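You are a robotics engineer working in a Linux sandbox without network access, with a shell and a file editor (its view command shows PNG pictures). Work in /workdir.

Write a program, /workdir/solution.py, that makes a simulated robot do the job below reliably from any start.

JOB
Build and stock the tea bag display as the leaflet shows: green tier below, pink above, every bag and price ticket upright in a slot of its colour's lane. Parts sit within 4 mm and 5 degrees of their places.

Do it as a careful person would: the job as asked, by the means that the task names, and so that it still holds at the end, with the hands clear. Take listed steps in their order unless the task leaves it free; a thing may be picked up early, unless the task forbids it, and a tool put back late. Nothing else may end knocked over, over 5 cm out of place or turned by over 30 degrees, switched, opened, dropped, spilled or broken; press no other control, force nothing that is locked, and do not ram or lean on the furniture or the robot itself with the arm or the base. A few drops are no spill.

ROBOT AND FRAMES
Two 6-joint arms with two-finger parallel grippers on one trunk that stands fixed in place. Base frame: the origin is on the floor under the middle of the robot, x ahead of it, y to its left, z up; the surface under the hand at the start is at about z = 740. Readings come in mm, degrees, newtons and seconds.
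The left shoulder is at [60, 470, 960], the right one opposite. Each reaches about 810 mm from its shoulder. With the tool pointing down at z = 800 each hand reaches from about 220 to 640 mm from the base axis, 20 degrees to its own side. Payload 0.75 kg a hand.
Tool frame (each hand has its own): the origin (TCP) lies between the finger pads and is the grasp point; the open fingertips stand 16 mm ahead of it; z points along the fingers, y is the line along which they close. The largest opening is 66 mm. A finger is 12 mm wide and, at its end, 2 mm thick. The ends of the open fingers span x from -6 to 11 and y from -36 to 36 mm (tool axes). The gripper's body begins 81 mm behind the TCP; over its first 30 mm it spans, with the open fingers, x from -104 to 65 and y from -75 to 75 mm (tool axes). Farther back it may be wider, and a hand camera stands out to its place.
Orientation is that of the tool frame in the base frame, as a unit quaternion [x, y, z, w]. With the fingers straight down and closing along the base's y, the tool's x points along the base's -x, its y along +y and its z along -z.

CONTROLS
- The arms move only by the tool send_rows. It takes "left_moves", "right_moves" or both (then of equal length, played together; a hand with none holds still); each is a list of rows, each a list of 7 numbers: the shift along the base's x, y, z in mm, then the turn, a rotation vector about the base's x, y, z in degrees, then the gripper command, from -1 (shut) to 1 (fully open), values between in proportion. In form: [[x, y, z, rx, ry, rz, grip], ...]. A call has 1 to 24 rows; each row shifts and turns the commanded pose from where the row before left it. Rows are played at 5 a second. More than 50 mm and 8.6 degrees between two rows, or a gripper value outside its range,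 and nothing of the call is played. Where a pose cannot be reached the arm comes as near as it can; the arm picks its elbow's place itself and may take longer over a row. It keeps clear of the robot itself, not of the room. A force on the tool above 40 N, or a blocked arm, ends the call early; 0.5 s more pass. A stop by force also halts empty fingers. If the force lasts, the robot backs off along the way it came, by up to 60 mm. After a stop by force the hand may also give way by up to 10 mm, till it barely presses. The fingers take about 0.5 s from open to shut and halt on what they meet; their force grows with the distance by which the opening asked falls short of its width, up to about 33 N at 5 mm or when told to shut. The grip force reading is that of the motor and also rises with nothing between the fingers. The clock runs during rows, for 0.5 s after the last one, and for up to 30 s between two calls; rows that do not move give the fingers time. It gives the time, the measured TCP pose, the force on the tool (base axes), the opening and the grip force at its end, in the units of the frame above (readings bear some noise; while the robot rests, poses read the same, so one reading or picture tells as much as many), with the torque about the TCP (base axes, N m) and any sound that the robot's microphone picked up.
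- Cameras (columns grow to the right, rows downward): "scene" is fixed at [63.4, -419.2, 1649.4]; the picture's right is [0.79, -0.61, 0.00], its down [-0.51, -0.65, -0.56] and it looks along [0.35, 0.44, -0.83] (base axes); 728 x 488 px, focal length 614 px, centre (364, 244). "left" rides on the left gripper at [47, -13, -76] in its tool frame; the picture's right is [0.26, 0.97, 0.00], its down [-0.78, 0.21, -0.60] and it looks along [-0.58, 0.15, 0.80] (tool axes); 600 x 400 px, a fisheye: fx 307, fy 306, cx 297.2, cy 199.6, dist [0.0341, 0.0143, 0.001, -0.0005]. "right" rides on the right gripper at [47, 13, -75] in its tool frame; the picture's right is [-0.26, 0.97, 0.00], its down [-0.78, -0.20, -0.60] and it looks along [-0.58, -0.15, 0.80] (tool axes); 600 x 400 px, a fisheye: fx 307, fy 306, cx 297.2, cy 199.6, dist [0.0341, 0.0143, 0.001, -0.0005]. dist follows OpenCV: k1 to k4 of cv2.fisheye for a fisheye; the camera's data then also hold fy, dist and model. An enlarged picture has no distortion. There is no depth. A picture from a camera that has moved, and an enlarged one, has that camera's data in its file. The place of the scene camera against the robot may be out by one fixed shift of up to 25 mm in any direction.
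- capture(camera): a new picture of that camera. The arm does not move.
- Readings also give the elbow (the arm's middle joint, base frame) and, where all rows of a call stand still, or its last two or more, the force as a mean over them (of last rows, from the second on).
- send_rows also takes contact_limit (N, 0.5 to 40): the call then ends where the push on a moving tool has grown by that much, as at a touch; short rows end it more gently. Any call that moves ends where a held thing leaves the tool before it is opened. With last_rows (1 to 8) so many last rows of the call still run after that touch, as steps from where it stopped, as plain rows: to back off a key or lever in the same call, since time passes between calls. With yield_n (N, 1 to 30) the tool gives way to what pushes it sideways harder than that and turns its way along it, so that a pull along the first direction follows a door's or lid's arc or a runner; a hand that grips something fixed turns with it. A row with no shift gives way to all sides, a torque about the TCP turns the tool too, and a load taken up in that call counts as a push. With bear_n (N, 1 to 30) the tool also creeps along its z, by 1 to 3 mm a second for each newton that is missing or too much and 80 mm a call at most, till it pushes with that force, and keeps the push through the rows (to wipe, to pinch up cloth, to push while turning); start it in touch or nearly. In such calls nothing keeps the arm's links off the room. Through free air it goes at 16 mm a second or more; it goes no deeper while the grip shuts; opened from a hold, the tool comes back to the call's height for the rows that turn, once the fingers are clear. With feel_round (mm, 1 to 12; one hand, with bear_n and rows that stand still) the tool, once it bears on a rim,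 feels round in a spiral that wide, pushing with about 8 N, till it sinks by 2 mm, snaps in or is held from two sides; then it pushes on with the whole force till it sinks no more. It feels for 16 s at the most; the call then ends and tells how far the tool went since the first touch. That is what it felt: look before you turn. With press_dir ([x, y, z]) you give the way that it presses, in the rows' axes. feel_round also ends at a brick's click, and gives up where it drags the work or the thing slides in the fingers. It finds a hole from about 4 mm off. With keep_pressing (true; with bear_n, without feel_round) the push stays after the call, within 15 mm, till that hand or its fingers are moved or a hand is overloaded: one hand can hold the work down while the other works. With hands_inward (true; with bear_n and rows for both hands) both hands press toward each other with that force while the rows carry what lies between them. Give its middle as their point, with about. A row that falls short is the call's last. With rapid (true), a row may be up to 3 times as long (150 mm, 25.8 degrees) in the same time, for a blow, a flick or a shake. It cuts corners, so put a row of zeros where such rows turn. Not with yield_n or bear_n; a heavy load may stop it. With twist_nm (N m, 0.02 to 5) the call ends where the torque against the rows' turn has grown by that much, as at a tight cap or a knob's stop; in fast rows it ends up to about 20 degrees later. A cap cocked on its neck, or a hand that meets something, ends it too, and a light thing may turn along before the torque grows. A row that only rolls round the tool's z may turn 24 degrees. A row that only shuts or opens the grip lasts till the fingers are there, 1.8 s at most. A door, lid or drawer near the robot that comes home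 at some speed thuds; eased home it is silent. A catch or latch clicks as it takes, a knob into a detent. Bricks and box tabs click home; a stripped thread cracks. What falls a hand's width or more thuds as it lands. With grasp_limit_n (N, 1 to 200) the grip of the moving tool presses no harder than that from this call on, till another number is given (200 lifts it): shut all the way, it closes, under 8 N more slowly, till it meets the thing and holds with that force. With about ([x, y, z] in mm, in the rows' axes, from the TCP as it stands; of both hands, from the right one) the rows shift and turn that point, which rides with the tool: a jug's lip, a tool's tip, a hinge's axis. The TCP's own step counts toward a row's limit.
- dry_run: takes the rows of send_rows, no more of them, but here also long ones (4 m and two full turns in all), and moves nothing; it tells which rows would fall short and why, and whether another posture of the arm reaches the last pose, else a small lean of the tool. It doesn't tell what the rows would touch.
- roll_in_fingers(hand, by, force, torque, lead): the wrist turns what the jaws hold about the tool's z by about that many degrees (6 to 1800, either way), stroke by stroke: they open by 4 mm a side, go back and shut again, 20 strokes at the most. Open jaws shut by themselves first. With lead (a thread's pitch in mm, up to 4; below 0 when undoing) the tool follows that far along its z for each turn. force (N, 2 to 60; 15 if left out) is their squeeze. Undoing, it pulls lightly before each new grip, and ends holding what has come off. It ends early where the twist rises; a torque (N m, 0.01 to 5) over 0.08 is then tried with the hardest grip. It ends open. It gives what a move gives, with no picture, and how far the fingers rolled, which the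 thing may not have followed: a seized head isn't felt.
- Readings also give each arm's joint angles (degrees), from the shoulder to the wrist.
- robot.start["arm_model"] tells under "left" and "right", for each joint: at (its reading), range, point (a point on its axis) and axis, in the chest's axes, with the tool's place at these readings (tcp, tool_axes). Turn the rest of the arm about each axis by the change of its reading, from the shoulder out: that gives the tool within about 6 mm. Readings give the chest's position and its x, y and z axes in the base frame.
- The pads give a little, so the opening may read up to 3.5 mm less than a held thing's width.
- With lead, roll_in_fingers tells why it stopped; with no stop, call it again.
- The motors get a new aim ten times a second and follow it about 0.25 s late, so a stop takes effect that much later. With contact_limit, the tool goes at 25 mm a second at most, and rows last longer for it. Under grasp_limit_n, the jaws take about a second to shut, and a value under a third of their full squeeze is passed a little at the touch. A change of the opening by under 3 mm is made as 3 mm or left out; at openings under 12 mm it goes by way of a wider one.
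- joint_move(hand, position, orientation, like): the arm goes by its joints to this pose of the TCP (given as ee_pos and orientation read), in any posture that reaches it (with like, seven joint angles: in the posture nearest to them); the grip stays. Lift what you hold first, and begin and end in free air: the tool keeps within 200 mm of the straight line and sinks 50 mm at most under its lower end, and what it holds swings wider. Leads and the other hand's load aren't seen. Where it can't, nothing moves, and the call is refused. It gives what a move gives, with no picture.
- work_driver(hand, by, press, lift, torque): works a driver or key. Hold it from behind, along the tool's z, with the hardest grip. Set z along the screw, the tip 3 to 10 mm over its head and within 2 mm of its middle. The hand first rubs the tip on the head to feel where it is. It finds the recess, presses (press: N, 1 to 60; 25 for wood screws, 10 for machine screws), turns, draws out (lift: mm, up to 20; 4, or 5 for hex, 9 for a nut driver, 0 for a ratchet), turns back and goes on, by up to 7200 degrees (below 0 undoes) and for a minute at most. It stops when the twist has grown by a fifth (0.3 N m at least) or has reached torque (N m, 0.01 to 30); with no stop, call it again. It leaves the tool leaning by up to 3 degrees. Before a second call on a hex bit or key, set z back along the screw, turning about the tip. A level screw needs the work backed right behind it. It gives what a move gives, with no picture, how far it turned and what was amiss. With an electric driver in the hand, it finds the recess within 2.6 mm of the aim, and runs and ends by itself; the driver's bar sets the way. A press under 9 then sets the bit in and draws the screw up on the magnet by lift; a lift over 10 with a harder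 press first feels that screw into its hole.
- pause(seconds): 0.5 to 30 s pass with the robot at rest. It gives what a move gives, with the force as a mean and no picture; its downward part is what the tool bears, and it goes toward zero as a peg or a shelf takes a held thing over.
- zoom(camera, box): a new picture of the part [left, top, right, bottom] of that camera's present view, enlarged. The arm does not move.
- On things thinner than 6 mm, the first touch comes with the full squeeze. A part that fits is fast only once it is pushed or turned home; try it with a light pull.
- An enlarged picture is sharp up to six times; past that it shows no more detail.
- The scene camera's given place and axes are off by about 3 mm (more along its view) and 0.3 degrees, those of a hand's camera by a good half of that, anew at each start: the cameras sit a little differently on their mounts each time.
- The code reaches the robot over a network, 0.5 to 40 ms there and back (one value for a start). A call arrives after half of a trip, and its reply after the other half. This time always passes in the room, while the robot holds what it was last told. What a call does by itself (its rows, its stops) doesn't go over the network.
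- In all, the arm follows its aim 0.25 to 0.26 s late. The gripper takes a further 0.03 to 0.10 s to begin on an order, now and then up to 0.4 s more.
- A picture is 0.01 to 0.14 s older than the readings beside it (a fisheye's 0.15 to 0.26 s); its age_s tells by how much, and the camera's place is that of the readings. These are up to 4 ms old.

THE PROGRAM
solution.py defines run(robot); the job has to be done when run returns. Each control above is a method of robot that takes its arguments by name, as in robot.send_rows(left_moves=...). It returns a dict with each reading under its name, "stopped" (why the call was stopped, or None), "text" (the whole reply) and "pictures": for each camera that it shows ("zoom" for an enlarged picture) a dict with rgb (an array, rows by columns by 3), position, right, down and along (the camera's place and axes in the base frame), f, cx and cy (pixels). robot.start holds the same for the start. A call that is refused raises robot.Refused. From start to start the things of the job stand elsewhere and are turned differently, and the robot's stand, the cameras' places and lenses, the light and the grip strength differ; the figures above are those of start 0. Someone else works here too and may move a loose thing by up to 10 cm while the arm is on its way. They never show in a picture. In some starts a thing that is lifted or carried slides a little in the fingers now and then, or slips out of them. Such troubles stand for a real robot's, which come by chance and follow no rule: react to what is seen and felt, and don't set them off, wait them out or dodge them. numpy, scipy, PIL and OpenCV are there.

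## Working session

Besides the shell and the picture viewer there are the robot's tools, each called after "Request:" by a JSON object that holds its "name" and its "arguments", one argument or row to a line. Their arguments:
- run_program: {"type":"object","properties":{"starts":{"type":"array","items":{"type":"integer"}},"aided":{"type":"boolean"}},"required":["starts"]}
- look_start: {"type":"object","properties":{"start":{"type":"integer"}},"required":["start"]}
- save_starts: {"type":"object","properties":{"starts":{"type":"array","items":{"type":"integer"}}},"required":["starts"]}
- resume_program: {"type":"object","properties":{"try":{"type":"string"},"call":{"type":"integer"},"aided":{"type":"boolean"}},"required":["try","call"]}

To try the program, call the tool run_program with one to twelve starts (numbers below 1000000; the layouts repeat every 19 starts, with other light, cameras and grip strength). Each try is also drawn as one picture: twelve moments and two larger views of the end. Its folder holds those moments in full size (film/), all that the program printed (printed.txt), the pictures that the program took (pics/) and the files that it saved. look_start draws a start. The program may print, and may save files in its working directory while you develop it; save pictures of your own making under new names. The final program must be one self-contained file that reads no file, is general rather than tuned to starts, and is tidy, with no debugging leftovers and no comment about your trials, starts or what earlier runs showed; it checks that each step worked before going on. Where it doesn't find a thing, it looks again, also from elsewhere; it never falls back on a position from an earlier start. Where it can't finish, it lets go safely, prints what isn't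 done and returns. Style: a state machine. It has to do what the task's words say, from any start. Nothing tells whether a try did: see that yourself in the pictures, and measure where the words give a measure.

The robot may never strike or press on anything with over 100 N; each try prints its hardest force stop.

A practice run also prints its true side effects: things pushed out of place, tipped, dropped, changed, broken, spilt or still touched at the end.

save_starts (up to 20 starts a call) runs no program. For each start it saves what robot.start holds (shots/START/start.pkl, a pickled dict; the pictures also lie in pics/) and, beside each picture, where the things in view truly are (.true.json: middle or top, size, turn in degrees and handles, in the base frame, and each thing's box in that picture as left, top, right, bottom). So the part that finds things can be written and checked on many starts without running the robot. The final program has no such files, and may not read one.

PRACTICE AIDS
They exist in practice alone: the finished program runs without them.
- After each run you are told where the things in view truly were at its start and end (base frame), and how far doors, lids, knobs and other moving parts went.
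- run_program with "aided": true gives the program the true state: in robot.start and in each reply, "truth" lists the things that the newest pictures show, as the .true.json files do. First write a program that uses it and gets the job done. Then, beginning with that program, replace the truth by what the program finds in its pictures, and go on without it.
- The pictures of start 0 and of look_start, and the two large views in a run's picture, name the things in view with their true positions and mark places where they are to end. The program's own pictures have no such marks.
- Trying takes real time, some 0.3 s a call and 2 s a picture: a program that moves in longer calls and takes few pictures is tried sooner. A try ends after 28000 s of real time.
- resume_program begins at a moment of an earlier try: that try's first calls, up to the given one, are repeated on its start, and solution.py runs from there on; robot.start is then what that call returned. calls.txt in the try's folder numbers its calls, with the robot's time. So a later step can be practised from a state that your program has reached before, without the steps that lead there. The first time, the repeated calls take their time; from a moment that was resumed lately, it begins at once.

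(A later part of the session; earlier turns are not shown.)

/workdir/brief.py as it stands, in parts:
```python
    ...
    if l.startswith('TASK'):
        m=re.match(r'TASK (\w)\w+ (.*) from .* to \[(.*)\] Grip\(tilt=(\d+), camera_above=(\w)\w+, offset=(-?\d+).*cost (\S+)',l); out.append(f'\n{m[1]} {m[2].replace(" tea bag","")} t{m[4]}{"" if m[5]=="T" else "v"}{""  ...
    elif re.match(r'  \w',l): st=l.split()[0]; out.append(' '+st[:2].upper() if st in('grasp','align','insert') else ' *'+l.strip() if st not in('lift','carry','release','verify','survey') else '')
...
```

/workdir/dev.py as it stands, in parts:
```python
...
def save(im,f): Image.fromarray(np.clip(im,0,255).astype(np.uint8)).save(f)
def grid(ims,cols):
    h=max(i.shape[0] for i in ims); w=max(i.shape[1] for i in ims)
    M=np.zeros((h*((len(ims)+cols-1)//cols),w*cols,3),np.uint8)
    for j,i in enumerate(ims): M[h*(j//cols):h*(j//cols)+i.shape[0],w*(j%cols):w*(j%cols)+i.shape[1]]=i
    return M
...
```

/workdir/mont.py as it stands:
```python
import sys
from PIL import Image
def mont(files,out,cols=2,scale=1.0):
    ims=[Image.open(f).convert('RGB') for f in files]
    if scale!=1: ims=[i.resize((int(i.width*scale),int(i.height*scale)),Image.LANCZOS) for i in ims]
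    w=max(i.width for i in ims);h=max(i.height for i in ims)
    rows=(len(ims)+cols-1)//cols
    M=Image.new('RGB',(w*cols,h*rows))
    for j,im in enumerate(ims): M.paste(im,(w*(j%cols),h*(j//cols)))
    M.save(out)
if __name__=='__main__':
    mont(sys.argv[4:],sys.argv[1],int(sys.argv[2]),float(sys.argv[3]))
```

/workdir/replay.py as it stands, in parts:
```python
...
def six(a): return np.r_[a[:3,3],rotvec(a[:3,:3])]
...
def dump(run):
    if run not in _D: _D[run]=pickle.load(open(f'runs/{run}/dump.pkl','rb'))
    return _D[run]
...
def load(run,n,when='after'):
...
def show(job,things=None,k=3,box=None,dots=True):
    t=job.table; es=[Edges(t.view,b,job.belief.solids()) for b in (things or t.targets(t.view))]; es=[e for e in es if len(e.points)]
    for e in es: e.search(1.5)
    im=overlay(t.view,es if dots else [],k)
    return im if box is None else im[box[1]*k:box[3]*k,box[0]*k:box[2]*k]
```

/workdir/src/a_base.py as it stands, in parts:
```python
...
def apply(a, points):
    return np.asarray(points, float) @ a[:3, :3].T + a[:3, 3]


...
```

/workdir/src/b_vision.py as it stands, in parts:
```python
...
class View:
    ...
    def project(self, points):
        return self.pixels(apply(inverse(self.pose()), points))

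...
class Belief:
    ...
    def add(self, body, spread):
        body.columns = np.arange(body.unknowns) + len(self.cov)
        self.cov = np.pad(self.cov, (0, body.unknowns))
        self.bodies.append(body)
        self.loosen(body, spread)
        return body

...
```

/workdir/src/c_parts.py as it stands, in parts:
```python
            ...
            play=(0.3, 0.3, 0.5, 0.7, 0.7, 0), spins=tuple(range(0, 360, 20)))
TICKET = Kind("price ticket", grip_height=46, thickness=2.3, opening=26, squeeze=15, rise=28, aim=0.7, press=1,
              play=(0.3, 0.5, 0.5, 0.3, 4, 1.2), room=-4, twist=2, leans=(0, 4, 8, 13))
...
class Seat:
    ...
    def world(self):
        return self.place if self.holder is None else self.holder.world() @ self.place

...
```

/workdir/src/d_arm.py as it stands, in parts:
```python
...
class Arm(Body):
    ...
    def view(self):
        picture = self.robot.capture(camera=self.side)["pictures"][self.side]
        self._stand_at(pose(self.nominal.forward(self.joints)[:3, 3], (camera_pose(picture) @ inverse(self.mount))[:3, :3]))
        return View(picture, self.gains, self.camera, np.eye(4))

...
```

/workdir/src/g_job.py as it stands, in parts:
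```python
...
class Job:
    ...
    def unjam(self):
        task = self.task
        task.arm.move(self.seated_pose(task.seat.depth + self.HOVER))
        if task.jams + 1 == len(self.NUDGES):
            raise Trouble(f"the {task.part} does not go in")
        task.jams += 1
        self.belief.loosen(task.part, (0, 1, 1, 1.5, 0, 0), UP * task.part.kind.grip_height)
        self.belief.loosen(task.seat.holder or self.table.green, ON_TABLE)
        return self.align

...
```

View /tmp/m.png

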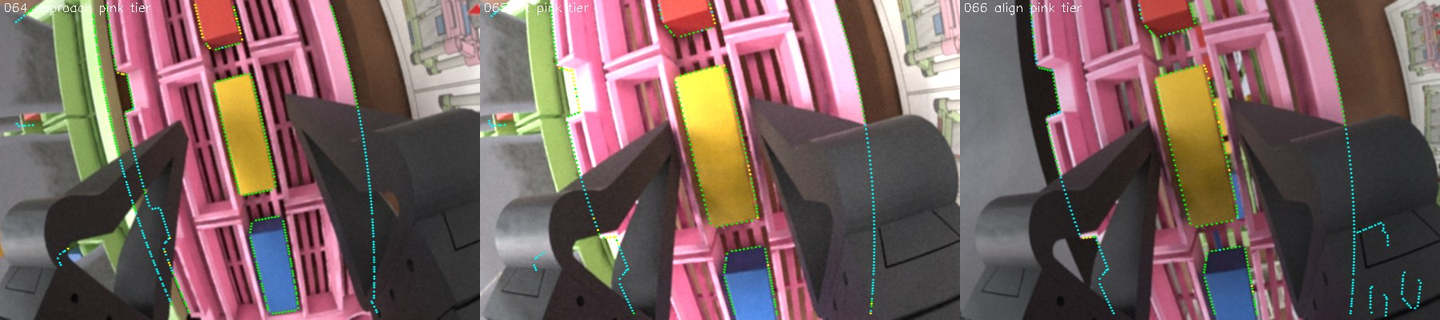

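```bash
cd /workdir; cat > ev.py <<'E'
"""ev.py RUN...: the task and the few log lines round each trouble"""
import sys,re
for run in sys.argv[1:]:
    L=[re.sub(r'\s+',' ',l).replace('[ ','[').replace('camera_above=','').replace('offset=','').replace('price ticket','T').replace('tea bag','B') for l in open(f'runs/{run}/log.txt')]; seen=set(); print('==',run)
    for i,l in enumerate(L):
        if l.startswith('!') and 'does not go in' not in l:
            t=next((x for x in L[i::-1] if x.startswith('TASK')),''); key=(t[:25],l[:30])
            if key in seen: continue
            seen.add(key); print(t[5:150]); print('\n'.join('   '+x[:125] for x in L[i-3:i+1] if not x.startswith(('TASK',' REPLY'))))
            j=i+1
            while j<len(L) and not L[j].startswith('TASK'): j+=1
            print('    ->',' '.join(x.split()[0]+(x.split()[1] if x.startswith(' look') else '') for x in L[i+1:j] if x.strip() and not x.startswith((' move','left','right',' REPLY')))[:150],'|',L[j][5:75] if j<len(L) else '')
E
python3 ev.py 019_start28 019_start30 019_start29 019_start31 019_start32 019_start33
```

```text
== 019_start28
left green tier from [526.4 72.1 740. ] to [364.3 37.6 740. ] Grip(tilt=15, True, 0) cost 3.6 t=85.7 
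    opening 30.3 19.7 
    lift c54 
   !Trouble('the left arm was stopped: stopped in row 10 (left hand): the held thing left the tool; the commanded pose is now th
    -> recover search look13 located | left green tier from [520.9 75.5 740. ] to [364.3 37.6 740. ] Grip(til
== 019_start30
right post from [535.2 -367.5 748. ] to [411. 153.5 762. ] Grip(tilt=45, True, 0) cost 8.6 t=389.3 
    opening 17.2 19.5 
    lift c209 
   !Trouble('the right arm was stopped: stopped in row 7 (right hand): the held thing left the tool; the commanded pose is now t
    -> recover search look44 | right post from [535.1 -367.8 748. ] to [410.9 153.7 762. ] Grip(tilt=
left pink tier from [504.2 8. 740. ] to [360.4 8.8 879. ] Grip(tilt=28, True, 0) cost 3.6 t=645.4 
    opening 29.8 33.2 
    lift c323 
   !Trouble('the left arm was stopped: stopped in row 8 (left hand): the held thing left the tool; the commanded pose is now the
    -> recover search look64 located | left pink tier from [504.5 10.3 740. ] to [356.8 8.8 879. ] Grip(tilt=
left pink tier from [504.5 10.3 740. ] to [356.8 8.8 879. ] Grip(tilt=28, True, 0) cost 3.6 t=672.0 
    move c334 l by [-2.9 -17.3 -142.8] off [2.6 -1.5 3.4 -0.6 -0.5 0.4] f [1.8 -1.7 1.6] o 43.0 
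    look 65 c335 0.9s hand [-0. -0. -0. -0.2 0. -0. ] all [83 431] part [63 320] seat [504.5 10.3 740. 0. 0. -0.1] BAD green tie
   !Trouble('the pink tier is not where it was') 
    -> recover search look66 located | left pink tier from [532.1 67.4 740. ] to [359.3 9. 879. ] Grip(tilt=2
left yellow T from [516.7 442.3 746. ] to [301.1 9.3 909.7] Grip(tilt=15, True, 0) cost 6.5 t=1100.9 
    move c554 l by [218.7 518.7 -158.1] off [1.9 -0.2 0.2 -0.1 -0.4 -0.1] f [1. -0.6 1.8] o 26.1 
    look 108 c555 0.1s hand [0. 0.1 -0.2 -0.3 -0. -0.1] all [74 110] part [0 33] seat [-0.2 -0.1 -0. 0. -0.1 0. ] BAD yellow T[0
   !Trouble('the yellow T is not where it was') 
    -> recover search look109 look110 look111 look112 located | left yellow T from [557. 456.5 746. ] to [301.4 9.7 909.7] Grip(tilt=1
left yellow T from [557. 456.5 746. ] to [301.4 9.7 909.7] Grip(tilt=15, True, 0) cost 6.5 t=1134.7 
    grasp c574 
    move c575 l by [-11.3 -6.6 -1.3] off [0.4 -0.6 -1.9 -0.2 0.6 0.2] f [8.2 0.5 -2.7] o 25.8 
    move c576 l by [3.5 3.2 -25.7] off [0.9 -0.5 0.8 0. 0.3 -0.1] f [-4.5 -1.4 2.2] o 25.8 
   !Trouble('the fingers missed the yellow T') 
    -> recover | left yellow T from [556.2 457.2 746.1] to [301.4 9.7 909.7] Grip(tilt=
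== 019_start29
left blue B from [518.3 196.3 746. ] to [445.9 -116.5 762.5] Grip(tilt=45, True, 0) cost 10.9 t=197.7 
    move c113 l by [0. 0. 35.] off [0.3 -0.4 -3.8 0.1 0.4 0. ] f [0.2 0.4 -5.3] o 7.4 
    look 24 c114 0.3s hand [-0.1 0.3 -0. -0.1 0.1 -0.1] all [316 439] part [7 17] inhand [0. 1.6 0.2 0.1 -0. 0. ] sd [0.6 1. 0.5
    carry c114 
   !Trouble('the left arm cannot reach') 
    -> recover carry !Trouble('the recover carry !Trouble('the recover carry !Trouble('the recover carry !Trouble('the recover carry !Trouble('the recover ca | 
== 019_start31
left blue B from [398.5 191.4 746. ] to [343.7 -125.6 762.5] Grip(tilt=28, True, 0) cost 5.7 t=361.8 
    move c204 l by [-2.2 -1.1 0.9] off [-1. 0.6 -4.9 0.5 0.2 -0.1] f [1.7 -2.6 -3.2] o 7.6 
    move c205 l by [1. -0.6 4.8] off [-0.3 1.5 -3. 0.5 0.2 0.1] f [0.3 0.4 -3.4] o 7.6 
    move c206 l by [0.3 -1.5 3. ] off [2.7 -2.3 5.6 -0.9 -0.6 0.2] f [9.7 -17.1 -0.6] o 7.6 
   !Trouble('something holds up the left arm') 
    -> recover carry align look41 insert release verify look42 | left yellow B from [307.4 178.2 746.1] to [343.1 -41.7 762.5] Grip(til
== 019_start32
right red B from [484.5 -248.4 746. ] to [354.2 82.5 762.5] Grip(tilt=22, True, 0) cost 4.3 t=378.1 
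    move c212 r by [-2.1 1.5 1.6] off [-0.9 -0.8 -1.4 -0.4 0.2 -0.1] f [0.5 -1.9 -3.1] o 7.6 
    move c213 r by [0.9 0.8 1.4] off [-1.7 -0.1 -2.7 -0.3 0.1 -0.1] f [1.6 1.5 -2.8] o 7.6 
    move c214 r by [1.7 0.1 2.7] off [0.2 1.7 6.5 0.2 -0.2 0.2] f [-5.5 -6.9 -2.3] o 7.6 
   !Trouble('something holds up the right arm') 
    -> recover carry align look45 insert release verify look46 | right post from [445.9 -447.5 748. ] to [429.2 143.9 762. ] Grip(tilt=
right post from [469.9 -406.1 748. ] to [329.4 144.9 762. ] Grip(tilt=34, True, 0) cost 3.8 t=535.9 
    look 57 c283 0.2s hand [0.1 0.2 -0.8 -0.1 0. -0. ] all [269 292] part [9 19] inhand [0.1 -0.5 0.8 -0.1 0. -0. ] sd [0.7 1.1 
    move c284 r by [-0.1 0.8 -5.9] off [0.2 -0.4 -7.2 -0.6 0.4 -0.1] f [0.1 1.4 2.4] o 18.6 
    move c285 r by [-0.2 0.5 7.1] off [-0.6 -1.2 -6.7 -0.5 0.4 0.2] f [-1.1 -1.9 -5.1] o 18.6 
   !Trouble('something holds up the right arm') 
    -> recover carry align look58 insert release verify look59 | right post from [428.4 -382.3 748. ] to [328.5 -145. 762. ] Grip(tilt=
== 019_start33
left yellow T from [672.9 416.8 746. ] to [349.5 21.9 906.9] Grip(tilt=22, True, 0) cost 11.6 t=1105.6 
    move c560 l by [282.5 315.3 -217. ] off [2.5 -2.3 2.1 0.3 -0.6 -0.3] f [4.9 -0.6 0.9] o 25.3 
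    look 115 c561 0.1s hand [-1. 0.4 0.2 0. -0.1 -0.2] all [85 124] part [18 30] seat [-0.1 -0.1 -0. 0. -0. 0. ] BAD blue T[8 22
    grasp c561 
   !Trouble('the left arm cannot reach') 
    -> recover | left yellow T from [673.3 417. 746. ] to [349.6 21.9 906.9] Grip(tilt=
```

```bash
cd /workdir; R=runs/019_start30; grep -n "judge red tea" $R/log.txt | cut -c1-130; python3 mont.py /tmp/m.png 3 0.8 $R/L103.jpg $R/L104.jpg $R/L108.jpg $R/L112.jpg $R/L113.jpg $R/L$(grep "look" $R/log.txt | tail -1 | awk '{printf "%03d",$2}').jpg
```

```text
(no output)
```

View /tmp/m.png

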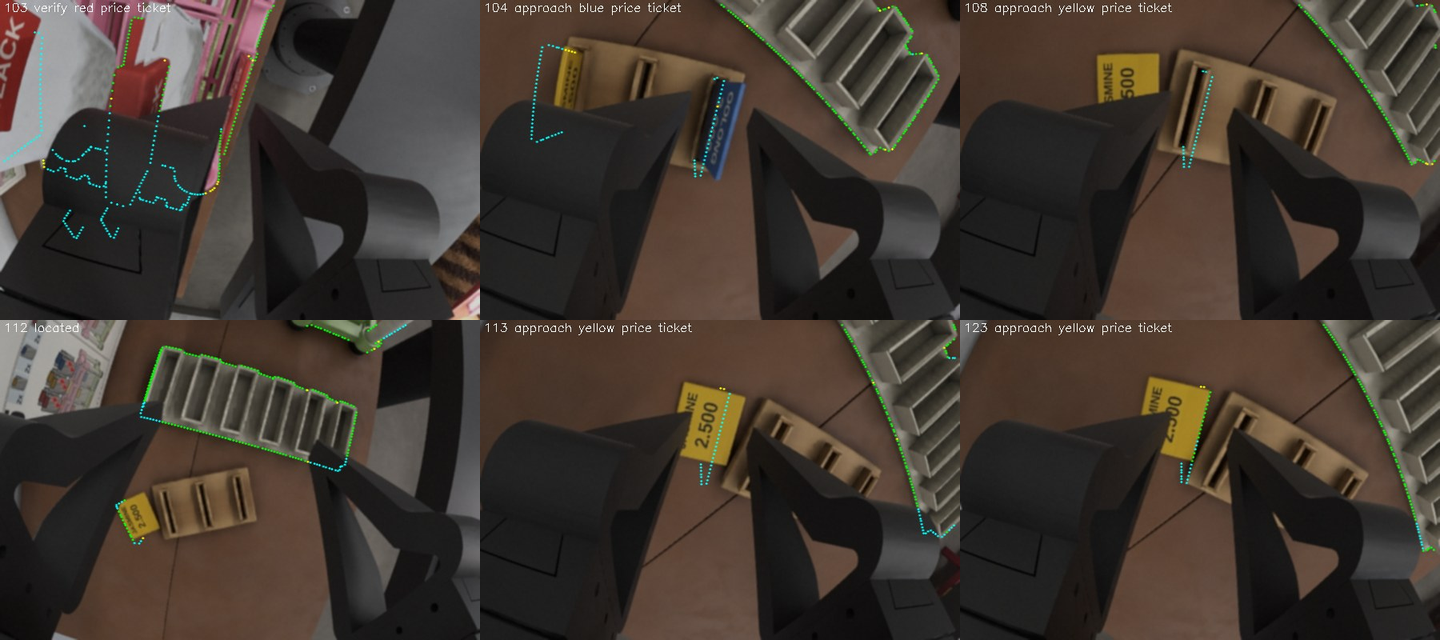

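```bash
cd /workdir; R=runs/019_start30; python3 mont.py /tmp/m.png 3 0.8 $R/L099.jpg $R/L100.jpg $R/L101.jpg $R/L104.jpg $R/L105.jpg $R/L106.jpg; n=$(grep -n "TASK.*price" $R/log.txt | head -1 | cut -d: -f1); sed -n "$n,$((n+44))p" $R/log.txt | grep -v "^  [a-z]" | sed 's/  */ /g; s/\[ /[/g; s/price ticket/T/g' | cut -c1-150
```

```text
TASK left red T from [476.2 425. 746. ] to [301.2 91.4 912.4] Grip(tilt=8, camera_above=True, offset=0) cost 6.7 t=1015.7
 move c513 l by [142.2 335.7 -224.7] off [0.3 -1.6 1. -0.2 -0.1 0. ] f [0.2 0.2 2.4] o 25.3 
 look 100 c514 0.1s hand [-0. -0. 0. -0.2 -0.2 -0.1] all [135 156] part [30 35] seat [-0.1 0. -0. -0. -0. 0.1] BAD blue T[8 20]
 move c515 l by [-0. 1.8 -26.6] off [-0.2 -0.6 0.5 -0.1 -0.3 0.1] f [1.4 -0.9 2.5] o 25.3 
 opening 2.1 17.7
 move c517 l by [0. 0. 28.] off [0.4 0.1 -0.3 0.1 0. 0.2] f [0.4 0.2 -5.1] o 2.1 
 look 101 c518 0.2s hand [-0.1 0.1 -0.1 -0.3 -0.1 0. ] all [102 158] part [14 34] inhand [0.1 -0.5 1.6 0.1 -0.1 0.1] sd [0.3 0.4 0.5] BAD blue T[6 17]
 move c521 l by [-174.3 -336.9 164.6] off [2.6 -0.3 0.7 0.1 0. 0.2] f [0.9 -0.2 3. ] o 2.1 
 look 102 c522 0.8s hand [-0.2 -0.6 3.3 -0.6 -0.2 -0.5] all [74 141] part [19 46] inhand [0.1 -0.6 1.6 0.1 -0.2 0.1] sd [0.2 0.4 0.5] BAD red tea bag[
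 move c523 l by [-2.6 2. -14.2] off [-0.5 -0.5 0.5 0.1 -0.2 -0.4] f [1.5 -1.4 2.3] o 2.1 
 move c524 l by [0.5 0.7 -12. ] off [0.3 0.8 1.6 0. -0. 0.1] f [-0.1 -1.1 2.1] o 2.1 
 move c525 l by [-0.3 -0.7 -6.3] off [0.4 0.8 0.4 0.2 -0. -0.2] f [0.9 2.4 1. ] o 2.1 
 move c527 l by [0. -0. 28.] off [-0.7 0.4 -0. 0. 0.1 -0. ] f [0.9 -0.6 -3.7] o 10.0 
 look 103 c528 0.8s hand [-0. -0.1 2.6 -0.4 -0.1 -0. ] all [96 145] part [32 36] seat [0.3 -0. -0. 0. 0.4 0.4] BAD red tea bag[1 31]
 judge red T [-0. 0.1 0. -0. 0.7 1.5] [33 35] err 0.3 1.6 
TASK left blue T from [436. 407.8 746. ] to [301.5 -74.3 907.4] Grip(tilt=22, camera_above=True, offset=0) cost 6.5 t=1053.8
 move c532 l by [135.2 315.9 -165.3] off [-1.5 -0.4 -0.3 -0.1 0.4 0.1] f [0.3 -0.5 3.4] o 26.1 
 look 104 c533 0.1s hand [-0.1 -0. -0.2 -0.2 -0.1 -0. ] all [132 180] part [2 20] seat [0.2 0. -0. 0. 0.1 0. ] BAD blue T[2 20] yellow T[0 23]
 move c534 l by [-14.4 -5.7 2.8] off [-0.6 1.2 -0.3 -0.1 0.2 -0.1] f [5.4 0.4 -4.1] o 26.1 
 move c535 l by [6.4 1.3 -27. ] off [0.4 0.1 0.4 -0.1 -0.1 0. ] f [-3.4 -0.3 3. ] o 26.1 
 opening 2.1 17.5
 move c537 l by [-0. 0. 28.] off [1.9 -0.8 0.8 -0.4 0. 0.5] f [1.7 -0.4 -4.1] o 2.1 
 look 105 c538 0.1s hand [-0.3 0.1 -0.1 -0.2 -0.1 -0.2] all [149 183] part [18 19] inhand [0.1 0. 0.5 0. -0. 0. ] sd [0.3 0.4 0.5] BAD yellow T[3 33]
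 move c541 l by [-129.5 -480.2 159. ] off [-0.7 -1.2 7.4 -0.7 -0.7 -0.1] f [0.6 -1.3 3.1] o 2.1 
 look 106 c542 0.3s hand [0.1 -0.2 -0.6 -0.1 0.1 -0.2] all [178 193] part [20 24] inhand [0.2 -0. 0.5 -0. -0.1 0. ] sd [0.2 0.4 0.5] 
 move c543 l by [0.1 2.5 -16.6] off [0. 0.3 -5.7 0.4 -0. 0.4] f [-3.8 7.1 -0.2] o 2.1 
 move c544 l by [-0. -0.3 5.6] off [0.5 0.8 -3.2 0.3 0.1 0.4] f [0.3 -1.5 -3.2] o 2.1 
 move c545 l by [-0.5 -0.8 3.2] off [0.8 -0.1 1. 0.1 -0.1 0.4] f [-1.4 1.7 -3.9] o 2.1 
 move c546 l by [-0.8 0.3 -12. ] off [1.4 -1.2 5.8 -0.8 -0.5 0.4] f [6. -11.1 3.4] o 2.1 
 move c547 l by [-1.4 1.3 -11.8] off [0.3 -1. 1.3 -0.4 -0.3 -0.5] f [0.2 2.1 2.9] o 2.1 
 move c549 l by [0. 0. 28.] off [-2.8 -0.4 -4.7 0.5 0.1 -0.1] f [-4.3 7.8 -2. ] o 10.0 
```

View /tmp/m.png

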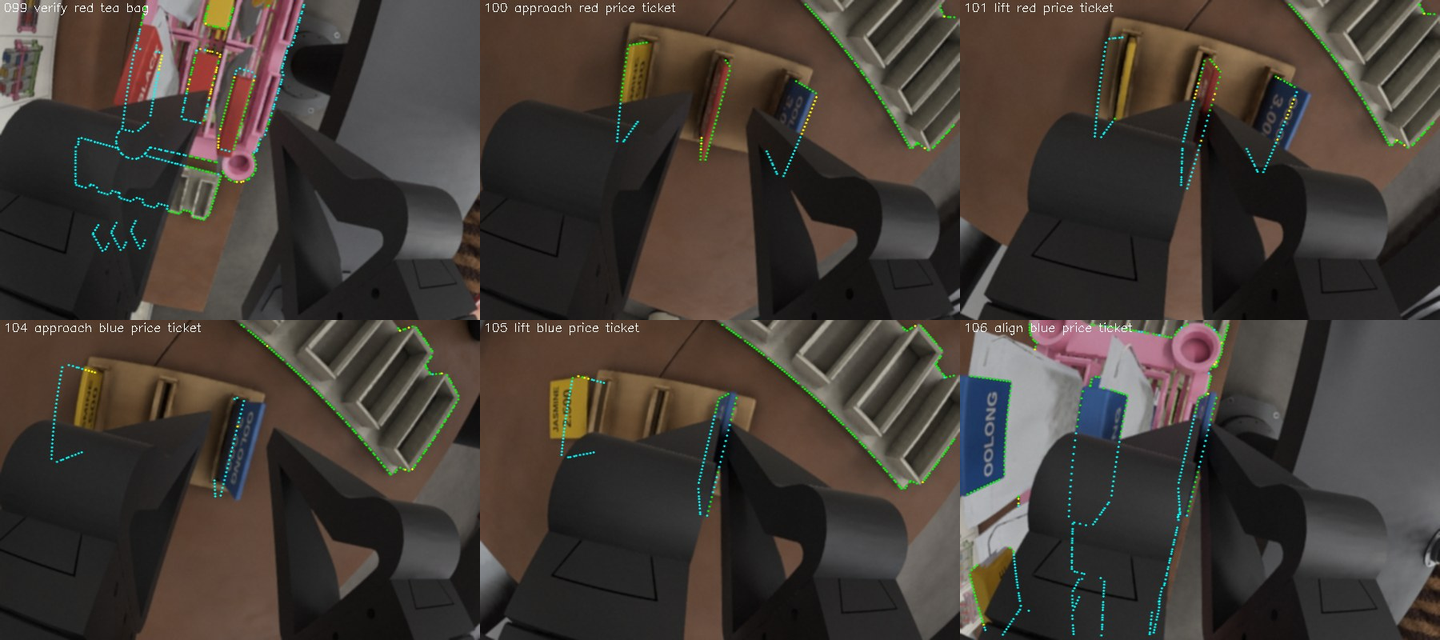

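```bash
cd /workdir; cat > /tmp/a.py <<'E'
from replay import *
for run,c0 in(('019_start30',510),('018_start11',440)):
  D=dump(run); last=None
  for c,T in D['truth']:
    if not c0<c<c0+50: continue
    s=' '.join(f"{x['name'][:9]}{[int(v) for v in x['centre']]}t{x['tilt']}y{x['yaw']:.0f}" for x in T if not any(k in x['name'] for k in('bag','tier','post')) and x['centre'][2]<850)
    if s and s!=last: print(c,s.replace(', ',','))
    last=s or last
print({x['name'] for c,T in D['truth'] for x in T})
print([x for c,T in D['truth'] for x in T if 'ticket' in x['name']][:1],[x for c,T in D['truth'] for x in T if 'stand' in x['name'] or 'holder' in x['name']][:1])
E
./py /tmp/a.py | cut -c1-420; tail -5 runs/019_start30/printed.txt | cut -c1-200; sed -n 533,540p runs/019_start30/calls.txt | cut -c1-150
```

```text
{'red-tagged tea bag', 'blue-tagged tea bag', 'yellow-tagged tea bag', 'green rack tier', 'pink rack tier', 'rack post'}
[] []
Setback: the fingers missed the yellow price ticket
Setback: the fingers missed the yellow price ticket
Setback: the fingers missed the yellow price ticket
Setback: the fingers missed the yellow price ticket
Not done: pink tier's bags (5 of 6 in place); price tickets (2 of 3 in place)
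533 1063.9 s capture
534 1067.3 s send_rows
535 1069.9 s send_rows
536 1072.5 s send_rows
537 1075.2 s send_rows
538 1075.2 s capture
539 1076.1 s joint_move
540 1082.0 s send_rows
```

```bash
cd /workdir; cat > /tmp/a.py <<'E'
from replay import *
ims=[]
for n in (100,101,104,105):
    job,arm,part=load('019_start30',n); t=job.table; st=t.stores[3]; k=3
    im=show(job,None,k,None,False).copy()
    for z,hx,hy,cx in [(6,58,34,0)]+[(18,5,29,x) for x in(-44,0,44)]:
        P=np.vstack([np.linspace(a,b,12) for a,b in zip([(-1,-1),(1,-1),(1,1),(-1,1)],[(1,-1),(1,1),(-1,1),(-1,-1)])])*(hx,hy)+(cx,0)
        for p in t.view.project(apply(st.world(),np.c_[P,np.full(len(P),z)])): cv2.circle(im,tuple(((p+.5)*k).astype(int)),1,(0,255,255),-1)
    ims.append(im[30*k:170*k,110*k*(n<102)+70*k*(n>102):][:,:270*k]); print(six(st.pose))
save(grid(ims,2),'/tmp/m.png')
E
./py /tmp/a.py
```

```text
[476.28 425.08 740.     0.     0.    23.23]
[476.28 425.05 740.     0.     0.    23.25]
[476.38 425.06 740.     0.     0.    23.24]
[476.39 425.03 740.     0.     0.    23.24]
```

View /tmp/m.png

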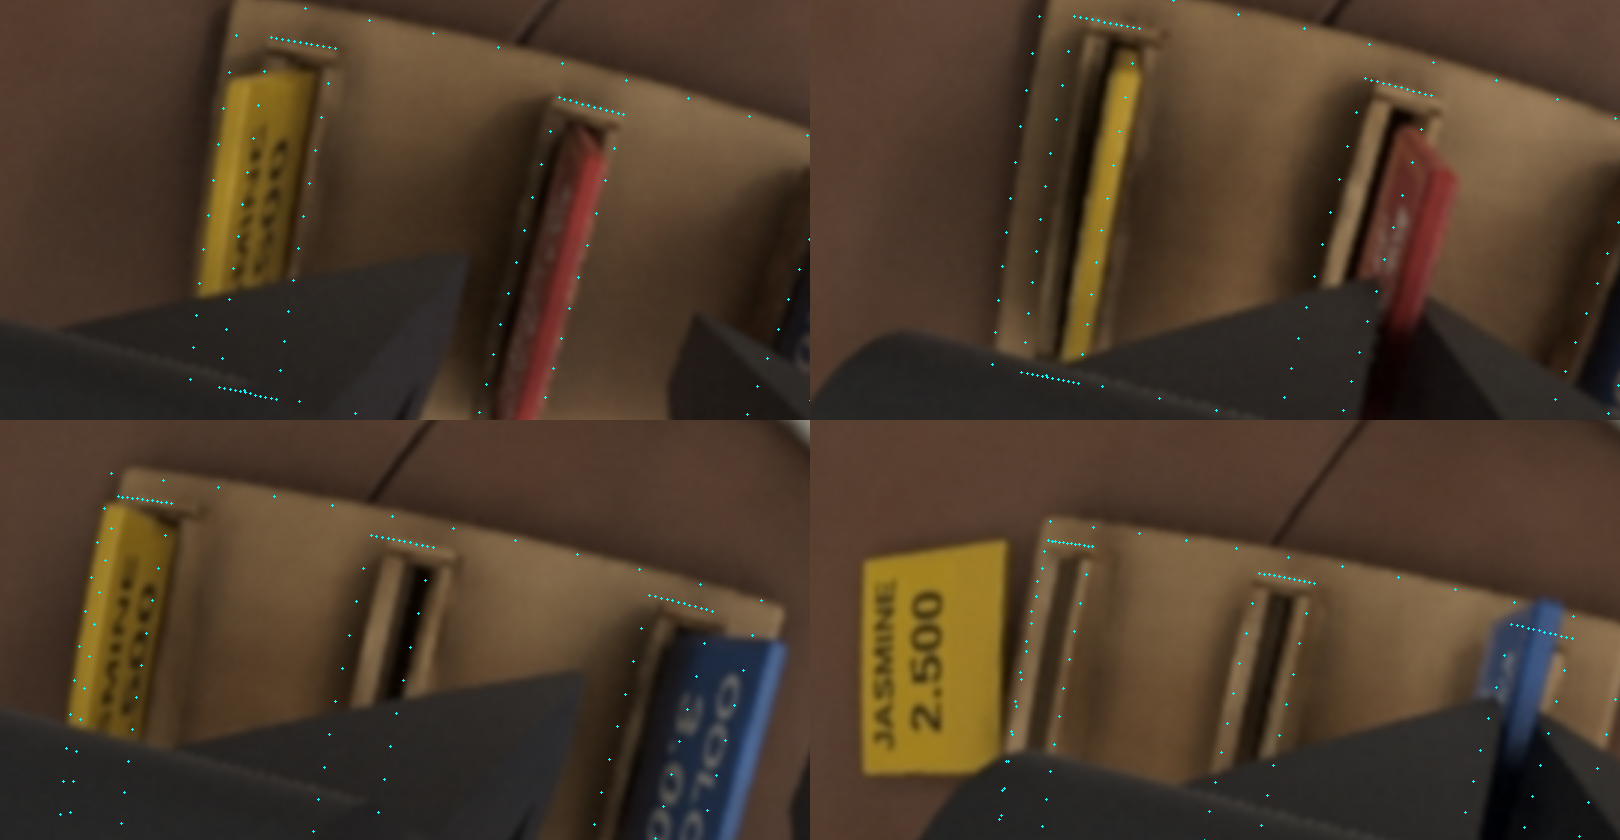

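```bash
cd /workdir; R=runs/019_start30; n=$(grep -n "TASK.*red tea" $R/log.txt | tail -1 | cut -d: -f1); sed -n "$n,$((n+27))p" $R/log.txt | grep -v "^  [a-z]" | sed 's/  */ /g; s/\[ /[/g; s/price ticket/T/g; s/tea bag/B/g' | cut -c1-175; python3 mont.py /tmp/m.png 3 0.8 $R/L097.jpg $R/L098.jpg $R/L099.jpg; ./py t_slide.py 019_start30 019_start28 019_start31
```

```text
TASK left red B from [372.7 298.9 746.1] to [334.6 93.7 906.4] Grip(tilt=15, camera_above=True, offset=0) cost 3.4 t=976.8
 move c493 l by [37.8 295.3 -160.7] off [0.2 -0.1 0.4 -0.2 -0.2 -0.4] f [6.2 -3.1 -1.6] o 28.3 
 look 96 c494 0.1s hand [-0. -0. -0.3 -0.2 0. -0. ] all [195 199] part [46 47] seat [-0.5 -0.2 0.1 0. -0.2 0.1] 
 move c495 l by [0.1 -0.2 -32.4] off [-0.2 1.4 -1.8 0.2 0. -0.3] f [0.2 1.2 3.5] o 28.3 
 opening 7.5 20.3
 move c497 l by [-0. 0. 35.] off [0.5 -1.2 1.1 -0.1 -0. -0.4] f [1.6 0.7 -4.5] o 7.5 
 look 97 c498 0.1s hand [-0. -0.1 -0.3 -0.3 0. -0.1] all [170 191] part [26 36] inhand [-0. -1.3 3.1 -0.2 0. -0.1] sd [0.5 0.9 0.4] 
 move c501 l by [-37.1 -208.1 158.6] off [0.8 -1.2 -0.8 -0. -0.2 -0.1] f [-3.3 5. -2.2] o 7.3 
 look 98 c502 0.9s hand [0. 0.3 1. -0.3 -0. 0.1] all [101 190] part [32 42] inhand [0. -1.2 3.1 -0.2 0. -0.2] sd [0.5 0.8 0.4] BAD pink tier[49 99] red B[9 38]
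 move c503 l by [-1.4 -0. -10.7] off [-0.7 -0.1 -1. 0.3 -0.1 -0.1] f [1.8 -1.9 2.4] o 7.3 
 move c504 l by [0.7 0.5 -12. ] off [-0.8 -0.9 1. -0. -0. -0.1] f [0.7 -2.3 3.7] o 7.3 
 move c505 l by [0.8 1.2 -10.3] off [-0.2 -1.5 1.6 -0.1 -0.1 -0.1] f [0.5 -0.9 2.6] o 7.3 
 move c506 l by [0.2 1.6 -1.5] off [-0.6 -1. 0.2 -0.1 0. -0.2] f [6.1 -7.7 1. ] o 7.3 
 move c508 l by [-0. 0. 35.] off [0.2 0.2 0.8 -0.2 -0. 0.1] f [1.3 -1.9 -2.6] o 28.3 
 look 99 c509 0.8s hand [0.1 0.2 2.3 -0.2 -0.1 0. ] all [154 245] part [36 50] seat [-0.5 -1.2 0. -0. 0.1 -0.5] BAD pink tier[72 121] red B[5 31]
TASK left red T from [476.2 425. 746. ] to [301.2 91.4 912.4] Grip(tilt=8, camera_above=True, offset=0) cost 6.7 t=1015.7
 move c513 l by [142.2 335.7 -224.7] off [0.3 -1.6 1. -0.2 -0.1 0. ] f [0.2 0.2 2.4] o 25.3 
 look 100 c514 0.1s hand [-0. -0. 0. -0.2 -0.2 -0.1] all [135 156] part [30 35] seat [-0.1 0. -0. -0. -0. 0.1] BAD blue T[8 20]
 move c515 l by [-0. 1.8 -26.6] off [-0.2 -0.6 0.5 -0.1 -0.3 0.1] f [1.4 -0.9 2.5] o 25.3 
 opening 2.1 17.7
019_start30 43 med 1.5 L68 tier lift [-11.9   0.5   0.4] tilt 0/0 | L71 tier align [-10.2   0.5   1.8] tilt 2/2 | L70 tier align [-9.8 -0.2  1.6] tilt 2/1 | L69 tier align [-9.2  0.3  1.3] tilt 0/0
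019_start28 42 med 2.3 L79 tier align [-12.1  -3.    1.6] tilt 2/2 | L78 tier align [-11.4  -3.2   1.7] tilt 2/2 | L76 tier align [-11.5  -2.8   1.3] tilt 2/2 | L74 tier align [-10.8  -3.8   0.8] tilt 1/1
019_start31 37 med 1.2 L61 post lift [-0.9  1.8  4.4] tilt 0/0 | L62 post align [0.5 0.3 3.6] tilt 1/1
```

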